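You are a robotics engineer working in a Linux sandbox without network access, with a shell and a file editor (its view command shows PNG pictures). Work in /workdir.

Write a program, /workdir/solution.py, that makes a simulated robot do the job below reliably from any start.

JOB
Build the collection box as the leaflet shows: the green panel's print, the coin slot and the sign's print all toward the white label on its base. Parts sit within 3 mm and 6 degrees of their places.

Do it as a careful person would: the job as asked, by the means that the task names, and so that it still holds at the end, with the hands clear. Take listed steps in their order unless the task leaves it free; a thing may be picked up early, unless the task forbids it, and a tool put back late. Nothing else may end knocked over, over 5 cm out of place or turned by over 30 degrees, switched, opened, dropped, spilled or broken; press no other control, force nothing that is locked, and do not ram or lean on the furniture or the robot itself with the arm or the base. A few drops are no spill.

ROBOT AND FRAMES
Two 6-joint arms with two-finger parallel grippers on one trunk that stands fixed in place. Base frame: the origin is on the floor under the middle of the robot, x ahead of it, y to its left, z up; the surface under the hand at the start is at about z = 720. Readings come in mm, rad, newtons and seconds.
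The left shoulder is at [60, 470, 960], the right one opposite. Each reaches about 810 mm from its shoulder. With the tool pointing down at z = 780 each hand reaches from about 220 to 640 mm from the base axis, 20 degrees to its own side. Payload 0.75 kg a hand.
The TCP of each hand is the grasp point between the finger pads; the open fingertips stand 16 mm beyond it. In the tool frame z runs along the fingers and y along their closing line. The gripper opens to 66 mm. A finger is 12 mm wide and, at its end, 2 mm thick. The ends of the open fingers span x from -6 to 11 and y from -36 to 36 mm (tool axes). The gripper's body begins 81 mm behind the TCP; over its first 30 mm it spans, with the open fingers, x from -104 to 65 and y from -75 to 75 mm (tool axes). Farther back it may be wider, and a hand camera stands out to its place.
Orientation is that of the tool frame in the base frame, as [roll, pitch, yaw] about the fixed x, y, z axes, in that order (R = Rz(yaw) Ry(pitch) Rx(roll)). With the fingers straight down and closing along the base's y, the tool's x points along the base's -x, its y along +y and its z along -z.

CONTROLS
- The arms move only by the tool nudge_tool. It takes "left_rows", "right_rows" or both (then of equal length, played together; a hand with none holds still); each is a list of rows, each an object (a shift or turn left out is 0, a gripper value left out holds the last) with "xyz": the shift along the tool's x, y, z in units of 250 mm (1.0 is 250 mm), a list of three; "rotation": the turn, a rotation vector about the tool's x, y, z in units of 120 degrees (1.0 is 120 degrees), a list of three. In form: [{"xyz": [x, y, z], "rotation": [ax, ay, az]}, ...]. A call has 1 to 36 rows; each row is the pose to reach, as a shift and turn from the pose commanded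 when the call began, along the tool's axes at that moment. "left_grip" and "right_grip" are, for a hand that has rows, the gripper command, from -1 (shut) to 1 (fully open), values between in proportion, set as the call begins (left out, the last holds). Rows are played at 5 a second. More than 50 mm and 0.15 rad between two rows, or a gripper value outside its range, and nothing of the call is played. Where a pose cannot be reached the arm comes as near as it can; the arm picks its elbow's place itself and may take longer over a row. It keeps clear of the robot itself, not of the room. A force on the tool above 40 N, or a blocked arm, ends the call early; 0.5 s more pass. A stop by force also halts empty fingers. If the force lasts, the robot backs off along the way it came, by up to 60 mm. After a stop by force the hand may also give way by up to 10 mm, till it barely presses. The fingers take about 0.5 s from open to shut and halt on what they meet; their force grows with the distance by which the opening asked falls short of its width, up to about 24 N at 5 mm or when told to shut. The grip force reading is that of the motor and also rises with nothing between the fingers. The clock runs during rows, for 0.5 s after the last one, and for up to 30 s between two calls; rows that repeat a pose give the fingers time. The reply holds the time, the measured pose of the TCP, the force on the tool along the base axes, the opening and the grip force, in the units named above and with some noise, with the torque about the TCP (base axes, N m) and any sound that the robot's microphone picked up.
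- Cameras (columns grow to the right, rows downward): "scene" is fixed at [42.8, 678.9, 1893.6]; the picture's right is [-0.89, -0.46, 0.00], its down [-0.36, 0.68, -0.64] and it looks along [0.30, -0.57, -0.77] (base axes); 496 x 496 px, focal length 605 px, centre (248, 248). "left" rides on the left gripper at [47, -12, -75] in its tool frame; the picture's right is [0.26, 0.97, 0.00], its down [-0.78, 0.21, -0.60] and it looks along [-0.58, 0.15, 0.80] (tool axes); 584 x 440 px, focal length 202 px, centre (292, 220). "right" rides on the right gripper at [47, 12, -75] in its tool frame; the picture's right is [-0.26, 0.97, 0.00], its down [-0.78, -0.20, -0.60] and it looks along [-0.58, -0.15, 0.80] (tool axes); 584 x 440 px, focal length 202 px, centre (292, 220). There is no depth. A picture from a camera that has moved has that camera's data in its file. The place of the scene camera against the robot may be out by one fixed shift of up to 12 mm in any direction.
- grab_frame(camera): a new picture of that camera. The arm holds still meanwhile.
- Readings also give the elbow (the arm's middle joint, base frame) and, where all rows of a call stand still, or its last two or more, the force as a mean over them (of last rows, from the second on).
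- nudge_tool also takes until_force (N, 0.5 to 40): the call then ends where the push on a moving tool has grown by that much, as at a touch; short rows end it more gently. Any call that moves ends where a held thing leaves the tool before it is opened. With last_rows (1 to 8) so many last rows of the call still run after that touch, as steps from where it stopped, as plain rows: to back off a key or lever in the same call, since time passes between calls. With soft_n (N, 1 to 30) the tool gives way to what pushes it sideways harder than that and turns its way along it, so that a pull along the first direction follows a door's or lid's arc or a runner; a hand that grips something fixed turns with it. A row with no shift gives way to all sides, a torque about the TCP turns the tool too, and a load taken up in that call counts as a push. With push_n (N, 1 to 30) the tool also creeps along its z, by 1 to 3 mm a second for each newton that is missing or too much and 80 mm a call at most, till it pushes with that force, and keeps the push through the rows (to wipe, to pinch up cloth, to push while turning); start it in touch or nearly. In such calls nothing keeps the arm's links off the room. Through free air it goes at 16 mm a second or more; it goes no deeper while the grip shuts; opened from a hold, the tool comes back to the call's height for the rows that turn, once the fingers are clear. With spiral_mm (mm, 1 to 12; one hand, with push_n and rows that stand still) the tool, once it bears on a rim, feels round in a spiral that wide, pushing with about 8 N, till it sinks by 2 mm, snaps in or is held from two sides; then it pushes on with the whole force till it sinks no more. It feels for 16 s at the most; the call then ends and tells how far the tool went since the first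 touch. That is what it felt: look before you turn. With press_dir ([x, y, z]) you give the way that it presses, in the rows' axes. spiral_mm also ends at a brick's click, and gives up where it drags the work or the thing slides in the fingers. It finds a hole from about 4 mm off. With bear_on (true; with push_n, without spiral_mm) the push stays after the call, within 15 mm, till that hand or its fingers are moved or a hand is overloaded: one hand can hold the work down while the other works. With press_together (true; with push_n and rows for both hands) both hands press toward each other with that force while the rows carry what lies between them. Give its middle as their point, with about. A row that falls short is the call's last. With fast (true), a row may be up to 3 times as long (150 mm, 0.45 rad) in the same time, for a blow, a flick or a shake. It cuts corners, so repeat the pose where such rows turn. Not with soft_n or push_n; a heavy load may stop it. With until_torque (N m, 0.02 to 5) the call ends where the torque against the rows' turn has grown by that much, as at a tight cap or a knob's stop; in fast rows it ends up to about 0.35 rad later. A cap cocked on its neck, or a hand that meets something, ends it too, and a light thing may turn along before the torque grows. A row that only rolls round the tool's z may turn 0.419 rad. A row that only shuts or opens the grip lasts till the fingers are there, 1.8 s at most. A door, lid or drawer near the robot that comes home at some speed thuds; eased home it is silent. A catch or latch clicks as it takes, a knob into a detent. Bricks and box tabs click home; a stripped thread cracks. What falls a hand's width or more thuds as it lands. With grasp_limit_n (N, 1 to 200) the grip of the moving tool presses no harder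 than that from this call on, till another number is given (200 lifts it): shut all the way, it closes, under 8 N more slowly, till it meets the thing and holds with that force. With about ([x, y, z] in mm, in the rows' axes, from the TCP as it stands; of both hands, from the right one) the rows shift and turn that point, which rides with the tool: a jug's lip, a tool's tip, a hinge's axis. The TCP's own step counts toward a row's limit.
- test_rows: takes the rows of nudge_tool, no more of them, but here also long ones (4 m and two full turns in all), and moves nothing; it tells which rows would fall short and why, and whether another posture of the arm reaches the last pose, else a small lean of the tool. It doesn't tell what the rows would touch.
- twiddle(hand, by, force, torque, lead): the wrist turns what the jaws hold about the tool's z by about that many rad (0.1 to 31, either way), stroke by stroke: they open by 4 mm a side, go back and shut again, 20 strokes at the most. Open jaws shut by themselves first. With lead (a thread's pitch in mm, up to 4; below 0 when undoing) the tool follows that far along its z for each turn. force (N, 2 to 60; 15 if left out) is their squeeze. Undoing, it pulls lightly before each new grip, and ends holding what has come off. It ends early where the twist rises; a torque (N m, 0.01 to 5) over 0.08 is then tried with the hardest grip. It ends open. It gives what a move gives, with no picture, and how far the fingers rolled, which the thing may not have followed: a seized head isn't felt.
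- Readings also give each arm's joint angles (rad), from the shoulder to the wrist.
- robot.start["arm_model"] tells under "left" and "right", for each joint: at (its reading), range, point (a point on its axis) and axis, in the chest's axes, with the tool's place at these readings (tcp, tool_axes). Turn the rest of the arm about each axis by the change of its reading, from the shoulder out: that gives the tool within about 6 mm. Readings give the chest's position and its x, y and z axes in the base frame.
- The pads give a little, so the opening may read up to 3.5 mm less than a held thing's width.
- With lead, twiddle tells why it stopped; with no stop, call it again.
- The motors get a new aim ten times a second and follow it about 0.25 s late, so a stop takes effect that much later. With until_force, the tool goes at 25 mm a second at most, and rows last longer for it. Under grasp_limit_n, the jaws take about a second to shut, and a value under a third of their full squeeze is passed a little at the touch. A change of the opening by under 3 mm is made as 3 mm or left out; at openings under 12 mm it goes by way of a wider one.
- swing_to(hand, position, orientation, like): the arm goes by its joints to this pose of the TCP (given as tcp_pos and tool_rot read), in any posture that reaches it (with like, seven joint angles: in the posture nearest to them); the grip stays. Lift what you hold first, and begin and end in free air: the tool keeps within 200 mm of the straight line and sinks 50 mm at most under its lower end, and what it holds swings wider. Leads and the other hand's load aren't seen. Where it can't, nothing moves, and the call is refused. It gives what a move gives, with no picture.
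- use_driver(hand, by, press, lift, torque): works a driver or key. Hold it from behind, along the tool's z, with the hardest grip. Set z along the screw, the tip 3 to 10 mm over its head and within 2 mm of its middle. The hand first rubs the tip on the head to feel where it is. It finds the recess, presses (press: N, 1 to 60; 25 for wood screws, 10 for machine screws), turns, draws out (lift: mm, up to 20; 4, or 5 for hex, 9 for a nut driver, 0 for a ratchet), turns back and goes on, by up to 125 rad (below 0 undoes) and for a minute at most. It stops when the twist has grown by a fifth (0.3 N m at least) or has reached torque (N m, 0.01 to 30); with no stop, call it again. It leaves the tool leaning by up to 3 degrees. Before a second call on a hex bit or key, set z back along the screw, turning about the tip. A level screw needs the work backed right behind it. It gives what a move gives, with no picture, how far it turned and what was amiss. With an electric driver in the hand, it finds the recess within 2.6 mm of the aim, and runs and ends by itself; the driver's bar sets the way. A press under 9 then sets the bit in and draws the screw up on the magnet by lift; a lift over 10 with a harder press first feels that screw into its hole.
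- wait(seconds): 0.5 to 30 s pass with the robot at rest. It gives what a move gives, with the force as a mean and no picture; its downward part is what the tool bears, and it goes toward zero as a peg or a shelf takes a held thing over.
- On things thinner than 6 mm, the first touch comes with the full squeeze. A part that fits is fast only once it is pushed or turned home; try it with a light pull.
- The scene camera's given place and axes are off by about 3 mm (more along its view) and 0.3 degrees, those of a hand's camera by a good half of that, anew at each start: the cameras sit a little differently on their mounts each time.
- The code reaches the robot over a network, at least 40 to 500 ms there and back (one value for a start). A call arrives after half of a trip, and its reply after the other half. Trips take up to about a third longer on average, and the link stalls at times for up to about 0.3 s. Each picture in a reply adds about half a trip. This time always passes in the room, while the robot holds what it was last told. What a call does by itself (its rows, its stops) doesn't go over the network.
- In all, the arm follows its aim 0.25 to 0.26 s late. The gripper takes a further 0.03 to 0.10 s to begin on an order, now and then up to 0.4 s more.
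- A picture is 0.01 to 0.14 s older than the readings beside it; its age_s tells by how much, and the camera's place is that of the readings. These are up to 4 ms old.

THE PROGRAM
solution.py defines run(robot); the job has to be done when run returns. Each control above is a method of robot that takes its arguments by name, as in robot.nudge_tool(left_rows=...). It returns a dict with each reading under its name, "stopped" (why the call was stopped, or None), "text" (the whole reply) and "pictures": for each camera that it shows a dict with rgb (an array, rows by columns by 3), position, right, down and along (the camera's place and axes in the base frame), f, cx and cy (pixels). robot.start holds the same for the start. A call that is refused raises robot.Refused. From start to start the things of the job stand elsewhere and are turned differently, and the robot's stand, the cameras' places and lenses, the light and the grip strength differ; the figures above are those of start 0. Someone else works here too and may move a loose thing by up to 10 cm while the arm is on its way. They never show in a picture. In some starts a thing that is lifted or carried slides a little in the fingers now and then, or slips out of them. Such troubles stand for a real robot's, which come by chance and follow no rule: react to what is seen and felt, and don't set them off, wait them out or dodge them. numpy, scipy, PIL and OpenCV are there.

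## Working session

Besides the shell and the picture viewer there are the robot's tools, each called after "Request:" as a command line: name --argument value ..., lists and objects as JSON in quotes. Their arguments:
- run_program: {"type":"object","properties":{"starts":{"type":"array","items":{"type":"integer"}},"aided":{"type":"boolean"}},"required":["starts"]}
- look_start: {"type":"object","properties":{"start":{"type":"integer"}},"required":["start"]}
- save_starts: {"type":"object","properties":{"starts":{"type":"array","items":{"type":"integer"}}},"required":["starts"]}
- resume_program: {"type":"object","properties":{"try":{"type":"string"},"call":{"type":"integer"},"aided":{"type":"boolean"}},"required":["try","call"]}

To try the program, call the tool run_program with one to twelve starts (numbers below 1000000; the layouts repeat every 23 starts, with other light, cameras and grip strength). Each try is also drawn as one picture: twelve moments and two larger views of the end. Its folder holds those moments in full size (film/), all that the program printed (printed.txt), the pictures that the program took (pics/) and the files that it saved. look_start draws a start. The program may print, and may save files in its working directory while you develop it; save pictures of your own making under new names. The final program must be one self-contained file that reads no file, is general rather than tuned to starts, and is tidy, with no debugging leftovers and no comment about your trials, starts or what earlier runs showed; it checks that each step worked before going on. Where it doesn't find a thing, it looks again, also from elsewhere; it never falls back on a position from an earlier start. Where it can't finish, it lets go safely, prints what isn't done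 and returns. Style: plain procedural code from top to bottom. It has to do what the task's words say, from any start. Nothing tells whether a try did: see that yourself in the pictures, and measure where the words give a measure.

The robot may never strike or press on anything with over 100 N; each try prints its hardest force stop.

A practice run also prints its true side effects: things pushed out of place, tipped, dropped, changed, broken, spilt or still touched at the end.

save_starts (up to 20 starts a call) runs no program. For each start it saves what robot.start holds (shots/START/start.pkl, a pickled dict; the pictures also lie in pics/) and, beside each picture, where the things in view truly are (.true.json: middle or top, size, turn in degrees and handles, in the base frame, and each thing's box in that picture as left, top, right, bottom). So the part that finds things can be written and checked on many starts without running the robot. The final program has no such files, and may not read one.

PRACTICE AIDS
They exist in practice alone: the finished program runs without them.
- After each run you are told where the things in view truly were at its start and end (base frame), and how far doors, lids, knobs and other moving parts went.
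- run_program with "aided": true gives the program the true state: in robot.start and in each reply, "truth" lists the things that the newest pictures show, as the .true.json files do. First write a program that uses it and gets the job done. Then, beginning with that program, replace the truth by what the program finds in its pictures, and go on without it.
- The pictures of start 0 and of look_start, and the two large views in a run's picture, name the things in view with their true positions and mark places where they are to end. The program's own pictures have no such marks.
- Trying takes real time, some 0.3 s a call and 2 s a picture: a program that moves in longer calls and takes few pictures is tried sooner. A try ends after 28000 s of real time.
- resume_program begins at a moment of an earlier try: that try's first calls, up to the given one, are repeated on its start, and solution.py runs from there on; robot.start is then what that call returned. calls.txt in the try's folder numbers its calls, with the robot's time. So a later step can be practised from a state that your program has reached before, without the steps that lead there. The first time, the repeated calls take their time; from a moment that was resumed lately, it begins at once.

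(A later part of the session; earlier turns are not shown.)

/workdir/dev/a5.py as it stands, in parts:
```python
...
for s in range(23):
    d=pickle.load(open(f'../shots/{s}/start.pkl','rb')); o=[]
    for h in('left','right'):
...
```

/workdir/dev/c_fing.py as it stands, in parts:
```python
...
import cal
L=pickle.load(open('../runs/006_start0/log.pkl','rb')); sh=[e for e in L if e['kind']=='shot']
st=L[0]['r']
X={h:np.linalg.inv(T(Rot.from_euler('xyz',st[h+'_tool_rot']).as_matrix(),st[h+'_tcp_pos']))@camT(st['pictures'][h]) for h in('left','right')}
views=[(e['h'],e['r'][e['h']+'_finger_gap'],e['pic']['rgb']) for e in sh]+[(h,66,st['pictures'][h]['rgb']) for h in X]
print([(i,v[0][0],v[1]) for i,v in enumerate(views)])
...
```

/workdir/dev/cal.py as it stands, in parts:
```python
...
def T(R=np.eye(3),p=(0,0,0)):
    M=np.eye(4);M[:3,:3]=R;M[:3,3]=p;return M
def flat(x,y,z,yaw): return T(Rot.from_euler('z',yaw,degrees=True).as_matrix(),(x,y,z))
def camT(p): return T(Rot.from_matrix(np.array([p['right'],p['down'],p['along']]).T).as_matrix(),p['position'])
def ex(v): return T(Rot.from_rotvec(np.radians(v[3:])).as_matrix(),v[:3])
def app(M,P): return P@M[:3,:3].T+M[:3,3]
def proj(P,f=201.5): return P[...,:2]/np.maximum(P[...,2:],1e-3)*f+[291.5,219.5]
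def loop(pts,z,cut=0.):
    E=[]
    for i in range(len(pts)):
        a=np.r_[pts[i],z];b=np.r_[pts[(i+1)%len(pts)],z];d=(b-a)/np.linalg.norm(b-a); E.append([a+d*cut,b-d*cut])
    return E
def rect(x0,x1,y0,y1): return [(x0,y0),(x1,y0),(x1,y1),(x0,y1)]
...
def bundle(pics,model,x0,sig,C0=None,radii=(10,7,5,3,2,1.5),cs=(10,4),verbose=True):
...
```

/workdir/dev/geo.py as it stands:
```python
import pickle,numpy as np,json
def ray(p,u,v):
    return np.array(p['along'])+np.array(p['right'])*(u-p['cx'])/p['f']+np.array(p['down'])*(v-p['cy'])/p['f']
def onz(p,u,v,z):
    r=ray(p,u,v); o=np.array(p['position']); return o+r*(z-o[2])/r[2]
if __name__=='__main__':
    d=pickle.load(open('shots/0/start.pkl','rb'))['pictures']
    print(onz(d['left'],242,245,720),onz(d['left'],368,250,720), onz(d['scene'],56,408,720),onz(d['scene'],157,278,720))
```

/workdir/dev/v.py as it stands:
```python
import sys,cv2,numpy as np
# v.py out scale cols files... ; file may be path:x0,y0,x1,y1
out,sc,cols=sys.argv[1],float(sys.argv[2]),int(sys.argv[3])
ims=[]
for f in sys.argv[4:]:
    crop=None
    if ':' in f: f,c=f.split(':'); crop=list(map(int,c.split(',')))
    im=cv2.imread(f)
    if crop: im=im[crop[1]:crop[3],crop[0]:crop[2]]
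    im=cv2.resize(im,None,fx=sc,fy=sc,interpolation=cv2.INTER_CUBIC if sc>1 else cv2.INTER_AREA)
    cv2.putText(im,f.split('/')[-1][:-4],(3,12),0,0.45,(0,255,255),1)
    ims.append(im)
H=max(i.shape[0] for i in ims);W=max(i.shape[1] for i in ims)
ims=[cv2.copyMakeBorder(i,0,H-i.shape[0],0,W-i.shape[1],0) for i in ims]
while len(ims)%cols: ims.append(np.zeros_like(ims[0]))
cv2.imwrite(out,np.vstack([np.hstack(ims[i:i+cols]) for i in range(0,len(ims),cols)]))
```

View /workdir/dev/m.png

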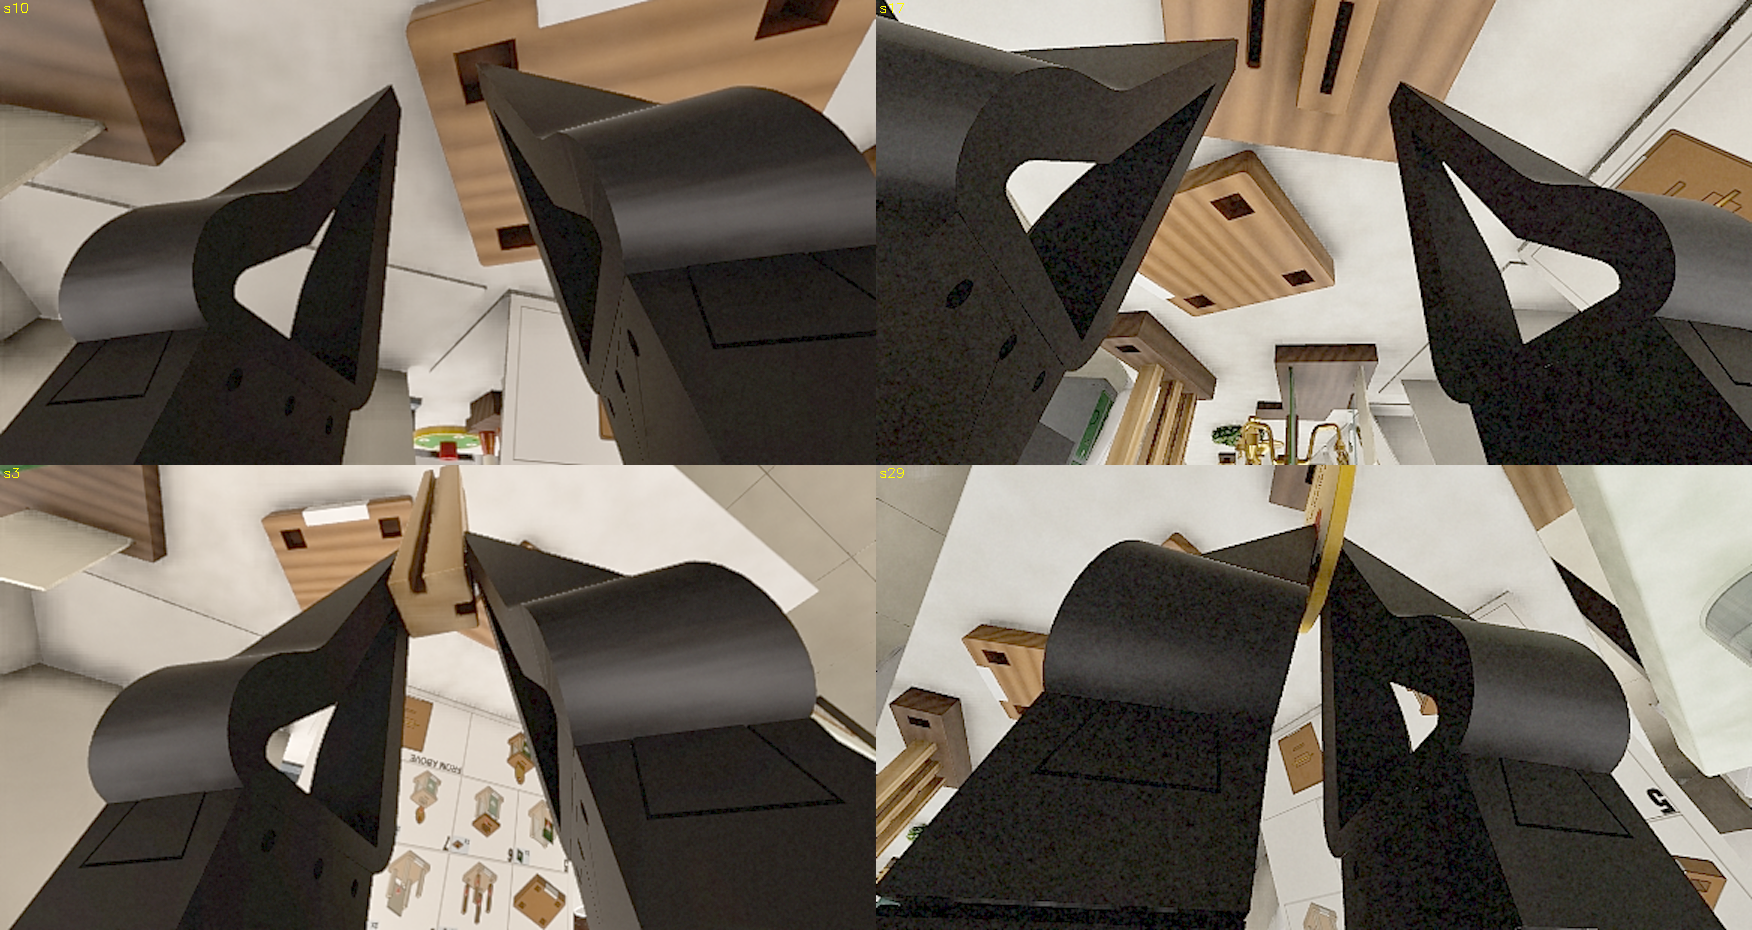

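```bash
cd /workdir/dev; cat > c_fing2.py <<'E'
from cal import *
L=pickle.load(open('../runs/006_start0/log.pkl','rb')); sh=[e for e in L if e['kind']=='shot']
st=L[0]['r']
X={h:np.linalg.inv(T(Rot.from_euler('xyz',st[h+'_tool_rot']).as_matrix(),st[h+'_tcp_pos']))@camT(st['pictures'][h]) for h in('left','right')}
V=[(e['h'],e['r'][e['h']+'_finger_gap'],e['pic']['rgb'],0) for e in sh]
V=[V[i] for i in(0,2,3,10,11,12,13,15,16,17,18,19,20,26,27,28,29)]
for s in range(23):
    d=pickle.load(open(f'../shots/{s}/start.pkl','rb'))
    V+=[(h,66.,d['pictures'][h]['rgb'],s) for h in X]
keys=sorted({(v[0],v[3]) for v in V})
names='xa yo xc yo2 xb yi xd yi2 xe'.split(); x=np.array([6,2.,20,18,-4,0,-22,0,20.])
def edges(x):
    xa,yo,xc,yo2,xb,yi,xd,yi2,xe=x
    return np.array([[(xa,yo,16),(xc,yo2,-30)],[(xb,yi,16),(xd,yi2,-45)]],float)
dx=np.zeros((len(keys),6))
imgs=[cv2.GaussianBlur(np.sqrt(v[2].astype(np.float32))*16,(0,0),.6) for v in V]
def pts(x,v,d):
    E=edges(x); out=[]
    for s in(1,-1):
        for e,t in zip(E,(np.linspace(.03,.55,20),np.linspace(.03,.8,20))):
            P=(e[0]*(1-t[:,None])+e[1]*t[:,None])*[1,s,1]+[0,s*v[1]/2,0]
            out.append(proj(app(np.linalg.inv(X[v[0]]@ex(d)),P)))
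    return np.array(out)
for R in(25,20,15,10,7,5,3,2,2):
    obs=[]
    for v,im in zip(V,imgs):
        u=pts(x,v,dx[keys.index((v[0],v[3]))]); t=u[:,-1]-u[:,0]; t/=np.linalg.norm(t,axis=1)[:,None]; n=np.c_[-t[:,1],t[:,0]]*np.array([-1,1,1,-1])[:,None]
        n=np.repeat(n,20,0); u=u.reshape(-1,2)
        s=np.arange(-R-2,R+2.1,.5); G=(u[:,None]+s[None,:,None]*n[:,None]).astype(np.float32); pr=cv2.remap(im,G[...,0],G[...,1],cv2.INTER_LINEAR).max(2)
        g=(pr[:,4:]-pr[:,:-4])*(pr[:,:-4]<135); i=g.argmax(1); k=np.arange(len(i)); i=np.clip(i,1,g.shape[1]-2)
        a,b,c=g[k,i-1],g[k,i],g[k,i+1]; d=s[2:-2][i]+np.clip(.25*(a-c)/np.minimum(a-2*b+c,-1e-6),-.5,.5)
        obs.append((u+n*d[:,None],n,b>25))
    def res(z):
        xx=z[:9];dd=z[9:].reshape(-1,6)
        return np.concatenate([(((pts(xx,v,dd[keys.index((v[0],v[3]))]).reshape(-1,2)-u)*n).sum(1)*ok) for v,(u,n,ok) in zip(V,obs)]),np.r_[(xx-x)/20,(dd/([1.5]*3+[.3]*3)).ravel()]
    z=np.r_[x,dx.ravel()]
    for it in range(2):
        r,p=res(z); c=max(.4,R/5); W=np.r_[1/(1+(r/c)**2)/max(1,c)**2,np.ones(len(p))]; r0=np.r_[r,p]; Jc=np.zeros((len(r0),len(z)))
        for j in range(9): dz=z.copy();dz[j]+=1e-3; Jc[:,j]=(np.r_[res(dz)]-r0)/1e-3
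        own=np.r_[np.repeat([keys.index((v[0],v[3])) for v in V],80),[-1]*9,np.repeat(np.arange(len(keys)),6)]
        for j in range(6):
            dz=z.copy();dz[9+j::6]+=1e-3; D=(np.r_[res(dz)]-r0)/1e-3; m=own>=0; Jc[np.nonzero(m)[0],9+own[m]*6+j]=D[m]
        z=z-np.linalg.solve(Jc.T@(Jc*W[:,None]),Jc.T@(W*r0))
    x=z[:9];dx=z[9:].reshape(-1,6)
    print(R,x,np.median(abs(r[r!=0])))
for h in X:
    D=np.array([X[h][:3,:3]@d[:3] for k,d in zip(keys,dx) if k[0]==h]); print(h,D.mean(0),D.std(0),D[0],np.array([d[3:] for k,d in zip(keys,dx) if k[0]==h]).std(0))
pickle.dump((X,{k:d for k,d in zip(keys,dx)},V[:19]),open('fing.pkl','wb'))
E
python3 c_fing2.py
```

```text
25 [  8.73  -0.41  16.89  26.61   0.48  -0.56 -22.22   5.43  20.  ] 0.6049826225793336
20 [  8.3    1.84  16.77  24.58   0.39  -0.73 -23.1    6.06  20.  ] 0.37179978946814324
15 [  8.27   1.88  16.85  24.19   0.09  -0.57 -23.15   6.09  20.  ] 0.2912145434337887
10 [  8.11   2.26  17.3   22.61  -0.35  -0.35 -22.99   6.02  20.  ] 0.21710828721222886
7 [  8.04   2.38  17.56  21.67  -0.81  -0.12 -22.9    5.98  20.  ] 0.16335791866076044
5 [  8.04   2.29  17.69  21.17  -1.09   0.02 -22.8    5.93  20.  ] 0.13082683624969715
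3 [  7.99   2.38  17.76  20.86  -1.17   0.06 -22.76   5.91  20.  ] 0.12057712278176255
2 [  7.99   2.41  17.73  20.91  -1.14   0.05 -22.71   5.89  20.  ] 0.11686236478589263
2 [  7.98   2.43  17.74  20.88  -1.15   0.05 -22.71   5.89  20.  ] 0.1157607657021592
left [-0.02 -1.11  0.15] [1.32 0.98 1.56] [-2.2  -1.4   0.48] [0.06 0.07 0.07]
right [ 0.02 -0.38 -0.15] [1.6  0.84 1.72] [ 1.38 -0.5   2.04] [0.08 0.06 0.09]
```

```bash
cd /workdir/dev; cat > c_fing3.py <<'E'
from cal import *
from scipy.optimize import minimize
X,dx,V=pickle.load(open('fing.pkl','rb'))
def hulls(p):
    cx,cz,r,y0,y1,kx,ky0,ky1,kz=p
    wedge=[(8,0,16),(8,2.4,16),(-1.2,0,16),(-1.2,2.4,16),(17.7,20.9,-30),(17.7,4.5,-30),(-24,6,-48),(-24,28,-48)]
    a=np.radians([-60,-30,0,30,60,90]); barrel=[(cx+r*np.cos(t),y,cz+r*np.sin(t)) for t in a for y in(y0,y1)]
    car=[(x,y,z) for x in(-24,kx) for y in(ky0,ky1) for z in(-48,kz)]
    return [np.array(h,float) for h in(wedge,barrel,car)]
def mask(v,p,sc=1):
    m=np.zeros((440,584),np.uint8); Ci=np.linalg.inv(X[v[0]]@ex(dx[(v[0],v[3])]))
    for s in(1,-1):
        for h in hulls(p):
            u=proj(app(Ci,h*[1,s,1]+[0,s*v[1]/2,0])); cv2.fillConvexPoly(m,cv2.convexHull((u*16).astype(np.int32)),1,8,4)
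    return m
seg=[((v[2].max(2)<80)&(v[2][...,0].astype(int)-v[2][...,2]<12)) for v in V]
def cost(p): return sum((mask(v,p)[150:]!=s[150:]).sum() for v,s in zip(V,seg))
p=np.array([8,-47,14,6,33,15,7,33,-81.]); best=cost(p)
for st in(4,2,1,.5):
    for rep in range(6):
        for j in range(8):
            for d in(st,-st):
                q=p.copy();q[j]+=d;c=cost(q)
                if c<best: best,p=c,q
print(p,best)
o=[]
for i in(1,3,8,9,16,18):
    im=(255*(V[i][2][...,::-1]/255)**.6).astype(np.uint8).copy(); cv2.drawContours(im,cv2.findContours(mask(V[i],p),cv2.RETR_LIST,1)[0],-1,(0,0,255),1); o.append(im[130:])
cv2.imwrite('m.png',np.vstack([np.hstack(o[:3]),np.hstack(o[3:])]))
E
python3 c_fing3.py
cat > c_lid.py <<'E'
from cal import *
L=pickle.load(open('../runs/004_start0/log.pkl','rb')); pics=[L[i]['pictures']['left'] for i in(8,9,10)]
L=pickle.load(open('../runs/006_start0/log.pkl','rb')); sh=[e for e in L if e['kind']=='shot']; pics+=[sh[i]['pic'] for i in(16,17,18)]
def mk(level):
  def model(x):
    M=flat(469,123,720,-92); h=x['h']; E=loop(rect(-68,68,-68,68),h,7)
    B=[(M,(-68,-68,0),(68,68,h)),(M,(-x['bx'],x['by']-x['bw'],0),(x['bx'],x['by']+x['bw'],37))]
    if level:
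        E+=loop(rect(-x['bx'],x['bx'],x['by']-x['bw'],x['by']+x['bw']),37,2)
        E+=loop(rect(-x['sx'],x['sx'],x['by']-x['sw'],x['by']+x['sw']),37,.7)
        E+=loop(rect(-x['cx'],x['cx'],x['cy']-x['cw'],x['cy']+x['cw']),h,1.5)
        E+=loop(rect(-68,68,-68,68),x['z0'],7)
    return app(M,np.array(E,float)),B
  return model
x0=dict(h=20,bx=26,by=5,bw=11,sx=18,sw=2.5,cx=21,cy=-25,cw=3,z0=0)
x,C,obs,o=bundle(pics,mk(0),x0,{k:.001 for k in x0},radii=(25,20,15,10,7,5,3))
import geo
for k in(1,4):
    p=dict(pics[k]); 
im=[]
for k in(0,4):
    Ci=np.linalg.inv(C[k]); row=[]
    for z in(20,37):
        g=np.stack(np.meshgrid(np.arange(-50,50,.2),np.arange(50,-50,-.2)),-1); P=app(flat(469,123,720,-92),np.dstack([g,np.full(g.shape[:2],z)])); u=proj(app(Ci,P)).astype(np.float32)
        r=cv2.remap(pics[k]['rgb'][...,::-1],u[...,0],u[...,1],cv2.INTER_CUBIC).copy()
        for t in range(0,500,50): r[t,::4]=255; r[::4,t]=255
        row.append(r)
    im+=row
cv2.imwrite('m2.png',np.hstack(im[:3]+im[3:])[:,:]); pickle.dump((pics,C),open('lid.pkl','wb'))
E
python3 c_lid.py
```

```text
[ 11.  -48.5  13.5   7.5  29.5  17.5   8.   28.5 -81. ] 191004
h 20.00(0.00), bx 26.00(0.00), by 5.00(0.00), bw 11.00(0.00), sx 18.00(0.00), sw 2.50(0.00), cx 21.00(0.00), cy -25.00(0.00), cw 3.00(0.00), z0 0.00(0.00)
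n/mad [(172, 0.11), (143, 0.04), (142, 0.07), (171, 0.15), (150, 0.05), (120, 0.04)]
```

View /workdir/dev/m.png

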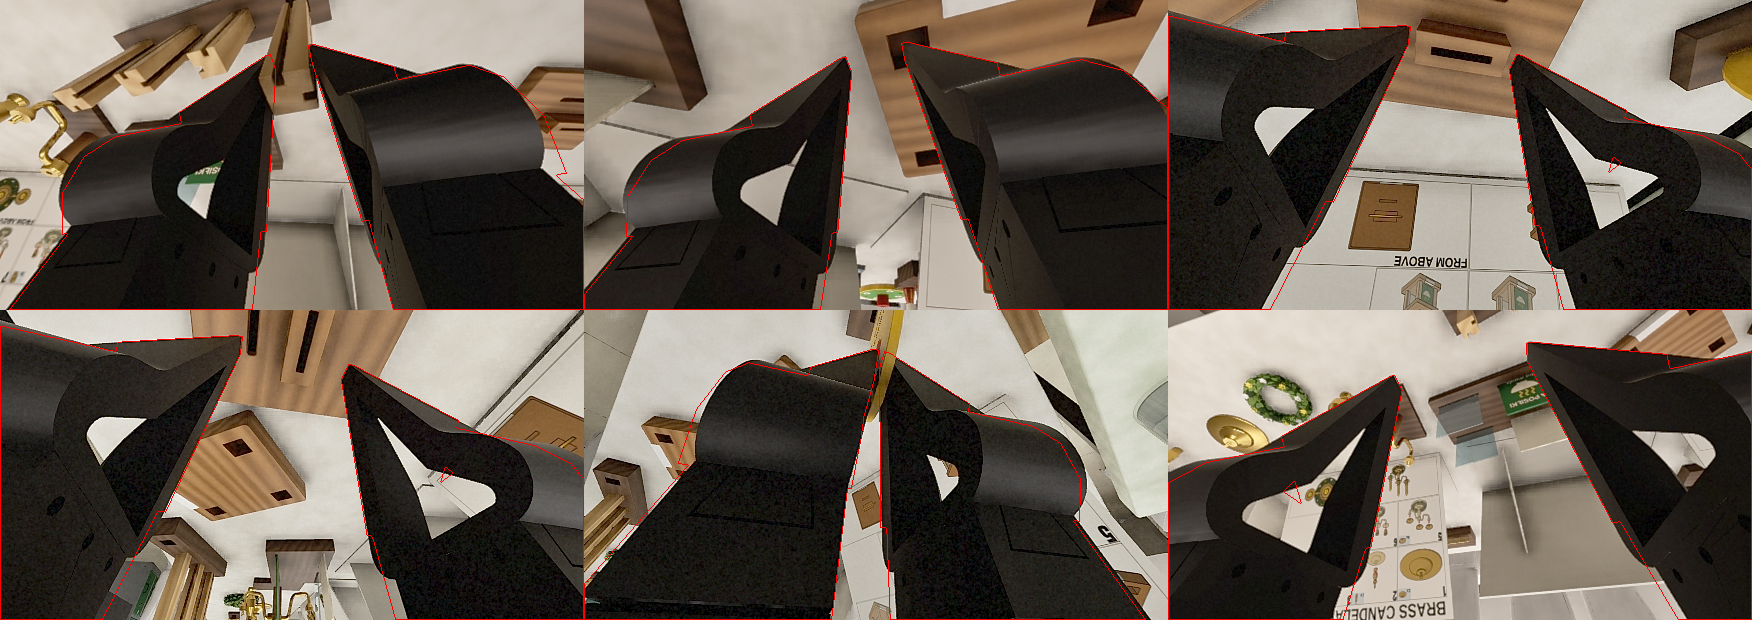

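View /workdir/dev/m2.png

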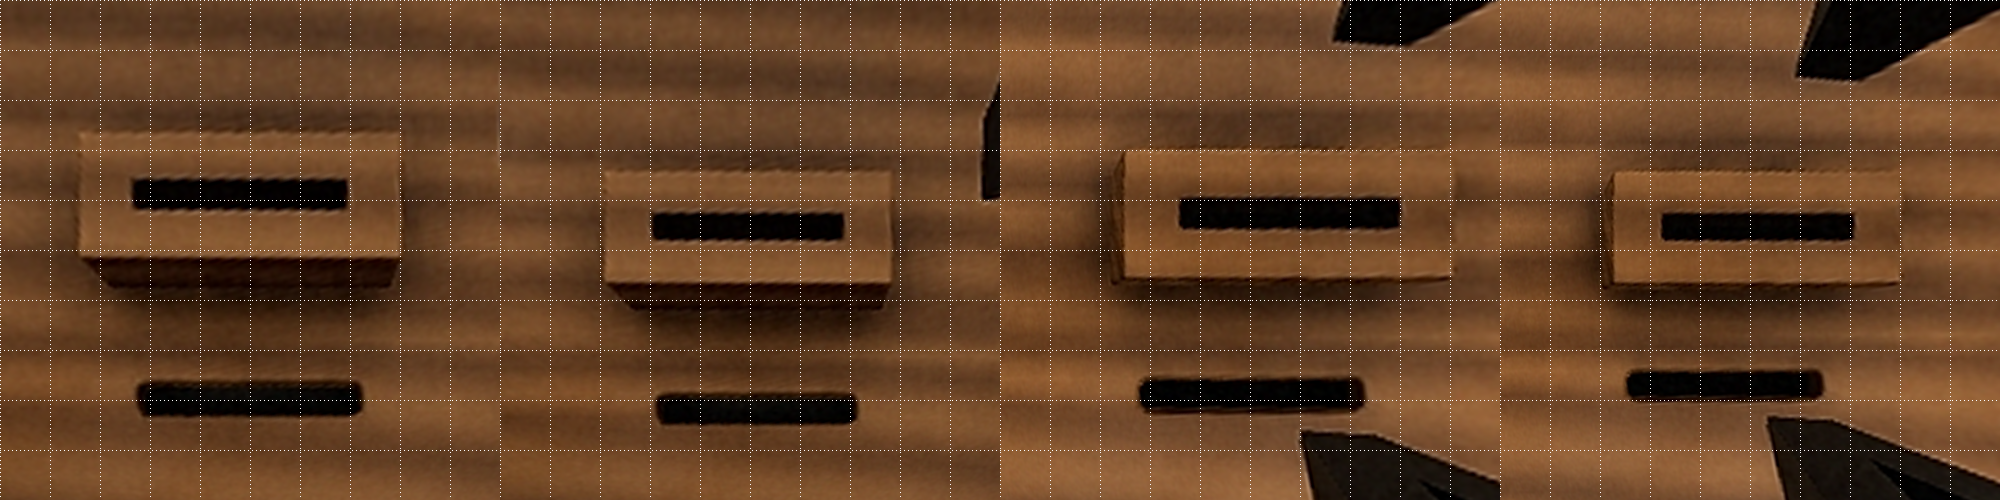

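```bash
cd /workdir/dev
cat >> c_lid.py <<'E'
x0=dict(h=20,bx=29,by=5,bw=11,sx=19.5,sw=2.7,cx=22,cy=-30,cw=3.3,z0=0)
x,C,obs,o=bundle(pics,mk(1),x0,{k:2 for k in x0},C,radii=(7,5,4,3,2,2,1.5))
for p,c in zip(pics,C): print(c[:3,3]-p['position'])
# underside
from scipy.optimize import least_squares
def pnp(P,u,p0):
    f=lambda v:(proj(app(ex(v),np.array(P,float)))-u).ravel(); r=least_squares(f,p0); return ex(r.x),r.fun
def z(pt,x0,y0,ox,oy): return np.array([(pt[0]-ox)/2.55+x0-.3,(pt[1]-oy)/2.55+y0-.3])
u=np.array([z(p,240,120,0,0) for p in[(69,139),(386,48),(97,453)]])
c=camT(sh[23]['pic']); Tl=T(Rot.from_euler('xyz',sh[23]['r']['left_tool_rot']).as_matrix(),sh[23]['r']['left_tcp_pos'])
G=Tl@T(np.diag([-1.,1,-1]),(3,5,36))@flat(0,0,0,0)
def under(x):
    E=loop(rect(-68,68,-68,68),0,7)+loop(rect(-x['r'],x['r'],-x['r'],x['r']),0,3)+(loop(rect(-x['r'],x['r'],-x['r'],x['r']),x['d'],5) if x['r']!=58.5 else [])
    r=x['r']; return np.array(E,float),[(np.eye(4),(-68,-68,0),(-r,68,20)),(np.eye(4),(r,-68,0),(68,68,20)),(np.eye(4),(-68,-68,0),(68,-r,20)),(np.eye(4),(-68,r,0),(68,68,20))]
ps=[sh[i]['pic'] for i in(21,22,23,25)]; Cs=[]
for i in(21,22,23,25):
    r=sh[i]['r']; Tl=T(Rot.from_euler('xyz',r['left_tool_rot']).as_matrix(),r['left_tcp_pos']); Cs.append(np.linalg.inv(Tl@T(np.diag([-1.,1,-1]),(3,-5,36)))@camT(sh[i]['pic']))
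cor=np.array([[-68,-68,0],[68,-68,0],[68,68,0],[-68,68,0.]]); uc=proj(app(np.linalg.inv(Cs[2]),cor)); idx=[np.argmin(np.linalg.norm(uc-a,axis=1)) for a in u]
r=least_squares(lambda v:np.r_[(proj(app(np.linalg.inv(Cs[2]@ex(v)),cor[idx]*.99))-u).ravel(),v*.05],np.zeros(6)); D=Cs[2]@ex(r.x)@np.linalg.inv(Cs[2])
import cal
cal.fmask0=cal.fmask
cal.fmask=lambda rgb: cv2.dilate((cv2.blur(rgb[...,0].astype(np.float32)-rgb[...,2],(5,5))<-1).astype(np.uint8),np.ones((3,3)))>0
x,C,obs,o=bundle(ps,under,dict(r=58.5,d=8),dict(r=1e-9,d=1e-6),[D@c for c in Cs],radii=(8,6,4,3,2))
x,C,obs,o=bundle(ps,under,dict(r=58.6,d=8),dict(r=2,d=4),C,radii=(3,2,2,1.5))
ims=[]
for k in range(4):
    g=np.stack(np.meshgrid(np.arange(-75,75,1/3),np.arange(75,-75,-1/3)),-1); uu=proj(app(np.linalg.inv(C[k]),np.dstack([g,0*g[...,0]]))).astype(np.float32)
    r=cv2.remap(ps[k]['rgb'][...,::-1],uu[...,0],uu[...,1],cv2.INTER_CUBIC); r=(255*(r/255)**.6).astype(np.uint8)
    for t in(21,50,400,429): r[t,::6]=255; r[::6,t]=255
    ims.append(r); print(C[k][:3,3])
cv2.imwrite('m.png',np.hstack(ims))
E
python3 c_lid.py | tail -n +3; python3 v.py m2.png 3 3 ../runs/004_start0/pics/040_left.png:200,60,380,200 s26.png:200,40,380,180 s27.png:200,40,380,180
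```

```text
h 16.47(0.10), bx 27.83(0.05), by 3.52(0.07), bw 10.81(0.02), sx 18.64(0.08), sw 2.68(0.02), cx 22.65(0.10), cy -29.54(0.03), cw 3.56(0.02), z0 -1.28(0.28)
n/mad [(317, 0.1), (257, 0.09), (328, 0.07), (334, 0.09), (317, 0.09), (278, 0.08)]
[-3.81 -2.14 -0.37]
[-5.85 -2.22 -2.47]
[-3.69 -1.86 -1.13]
[-3.61 -2.45 -1.12]
[-3.18 -5.33 -0.8 ]
[-4.31 -4.98 -0.94]
r 58.50(0.00), d 8.00(0.00)
n/mad [(126, 0.25), (171, 0.3), (231, 0.4), (188, 0.38)]
r 59.34(0.06), d 8.60(0.23)
n/mad [(110, 0.14), (174, 0.25), (218, 0.22), (185, 0.19)]
[ 176.24  -18.04 -184.  ]
[ 118.75  -43.7  -183.93]
[  49.63  -23.16 -194.43]
[ 106.55   13.12 -153.81]
```

View /workdir/dev/m.png

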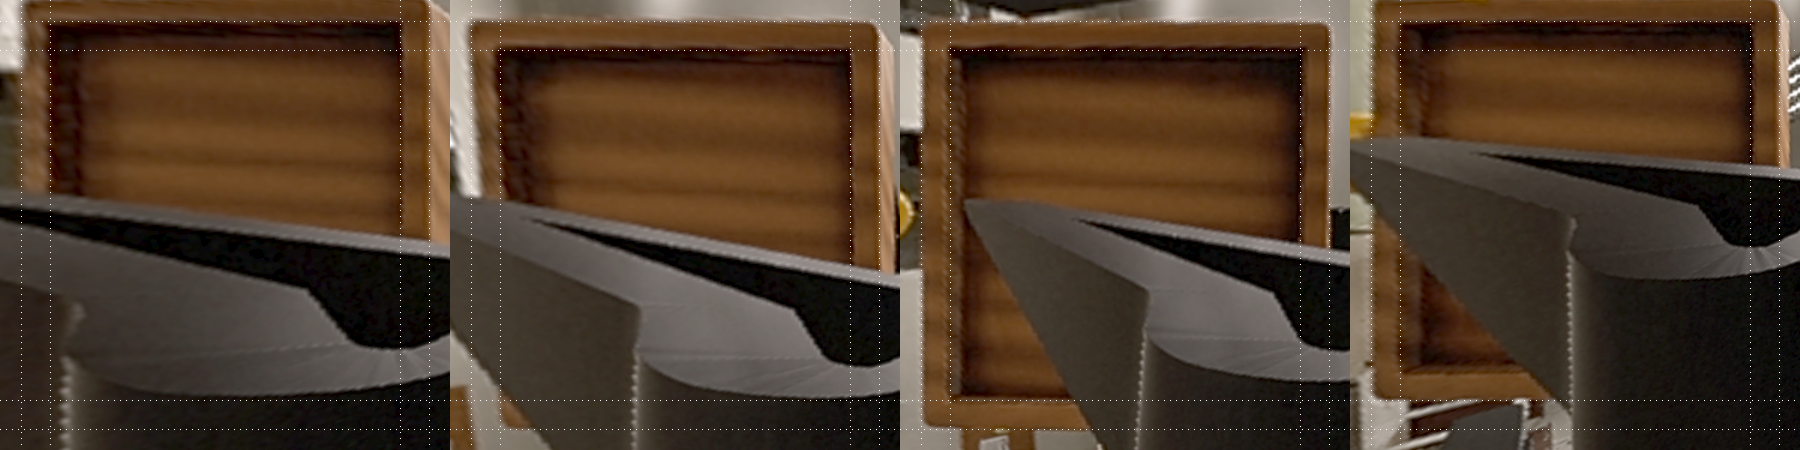

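```bash
cd /workdir; ls; ls dev runs; wc -l dev/*.py
```

```text
dev
pics
runs
shots
solution.py
start0
dev:
a2.py
a3.py
a4.pkl
a4.py
a5.py
c_base.py
c_fing.py
c_fing2.py
c_fing3.py
c_lid.py
c_pan.py
c_post.py
cal.py
e2.py
e3.py
e4.py
e5.py
ex.py
explib.py
explib2.py
fing.pkl
geo.py
kin.py
lid.pkl
m.png
m2.png
mont.py
s0.png
s1.png
s10.png
s11.png
s12.png
s13.png
s14.png
s15.png
s16.png
s17.png
s18.png
s19.png
s2.png
s20.png
s21.png
s22.png
s23.png
s24.png
s25.png
s26.png
s27.png
s28.png
s29.png
s3.png
s30.png
s31.png
s4.png
s5.png
s6.png
s7.png
s8.png
s9.png
tab.py
v.py

runs:
002_start1
004_start0
005_start0
006_start0
007_start0
008_start0
    9 dev/a2.py
   13 dev/a3.py
   22 dev/a4.py
   13 dev/a5.py
   19 dev/c_base.py
   23 dev/c_fing.py
   48 dev/c_fing2.py
   29 dev/c_fing3.py
   60 dev/c_lid.py
   23 dev/c_pan.py
   34 dev/c_post.py
   87 dev/cal.py
   25 dev/e2.py
   54 dev/e3.py
   44 dev/e4.py
   28 dev/e5.py
    5 dev/ex.py
   38 dev/explib.py
   21 dev/explib2.py
    8 dev/geo.py
   19 dev/kin.py
    5 dev/mont.py
   14 dev/tab.py
   16 dev/v.py
  657 total
```

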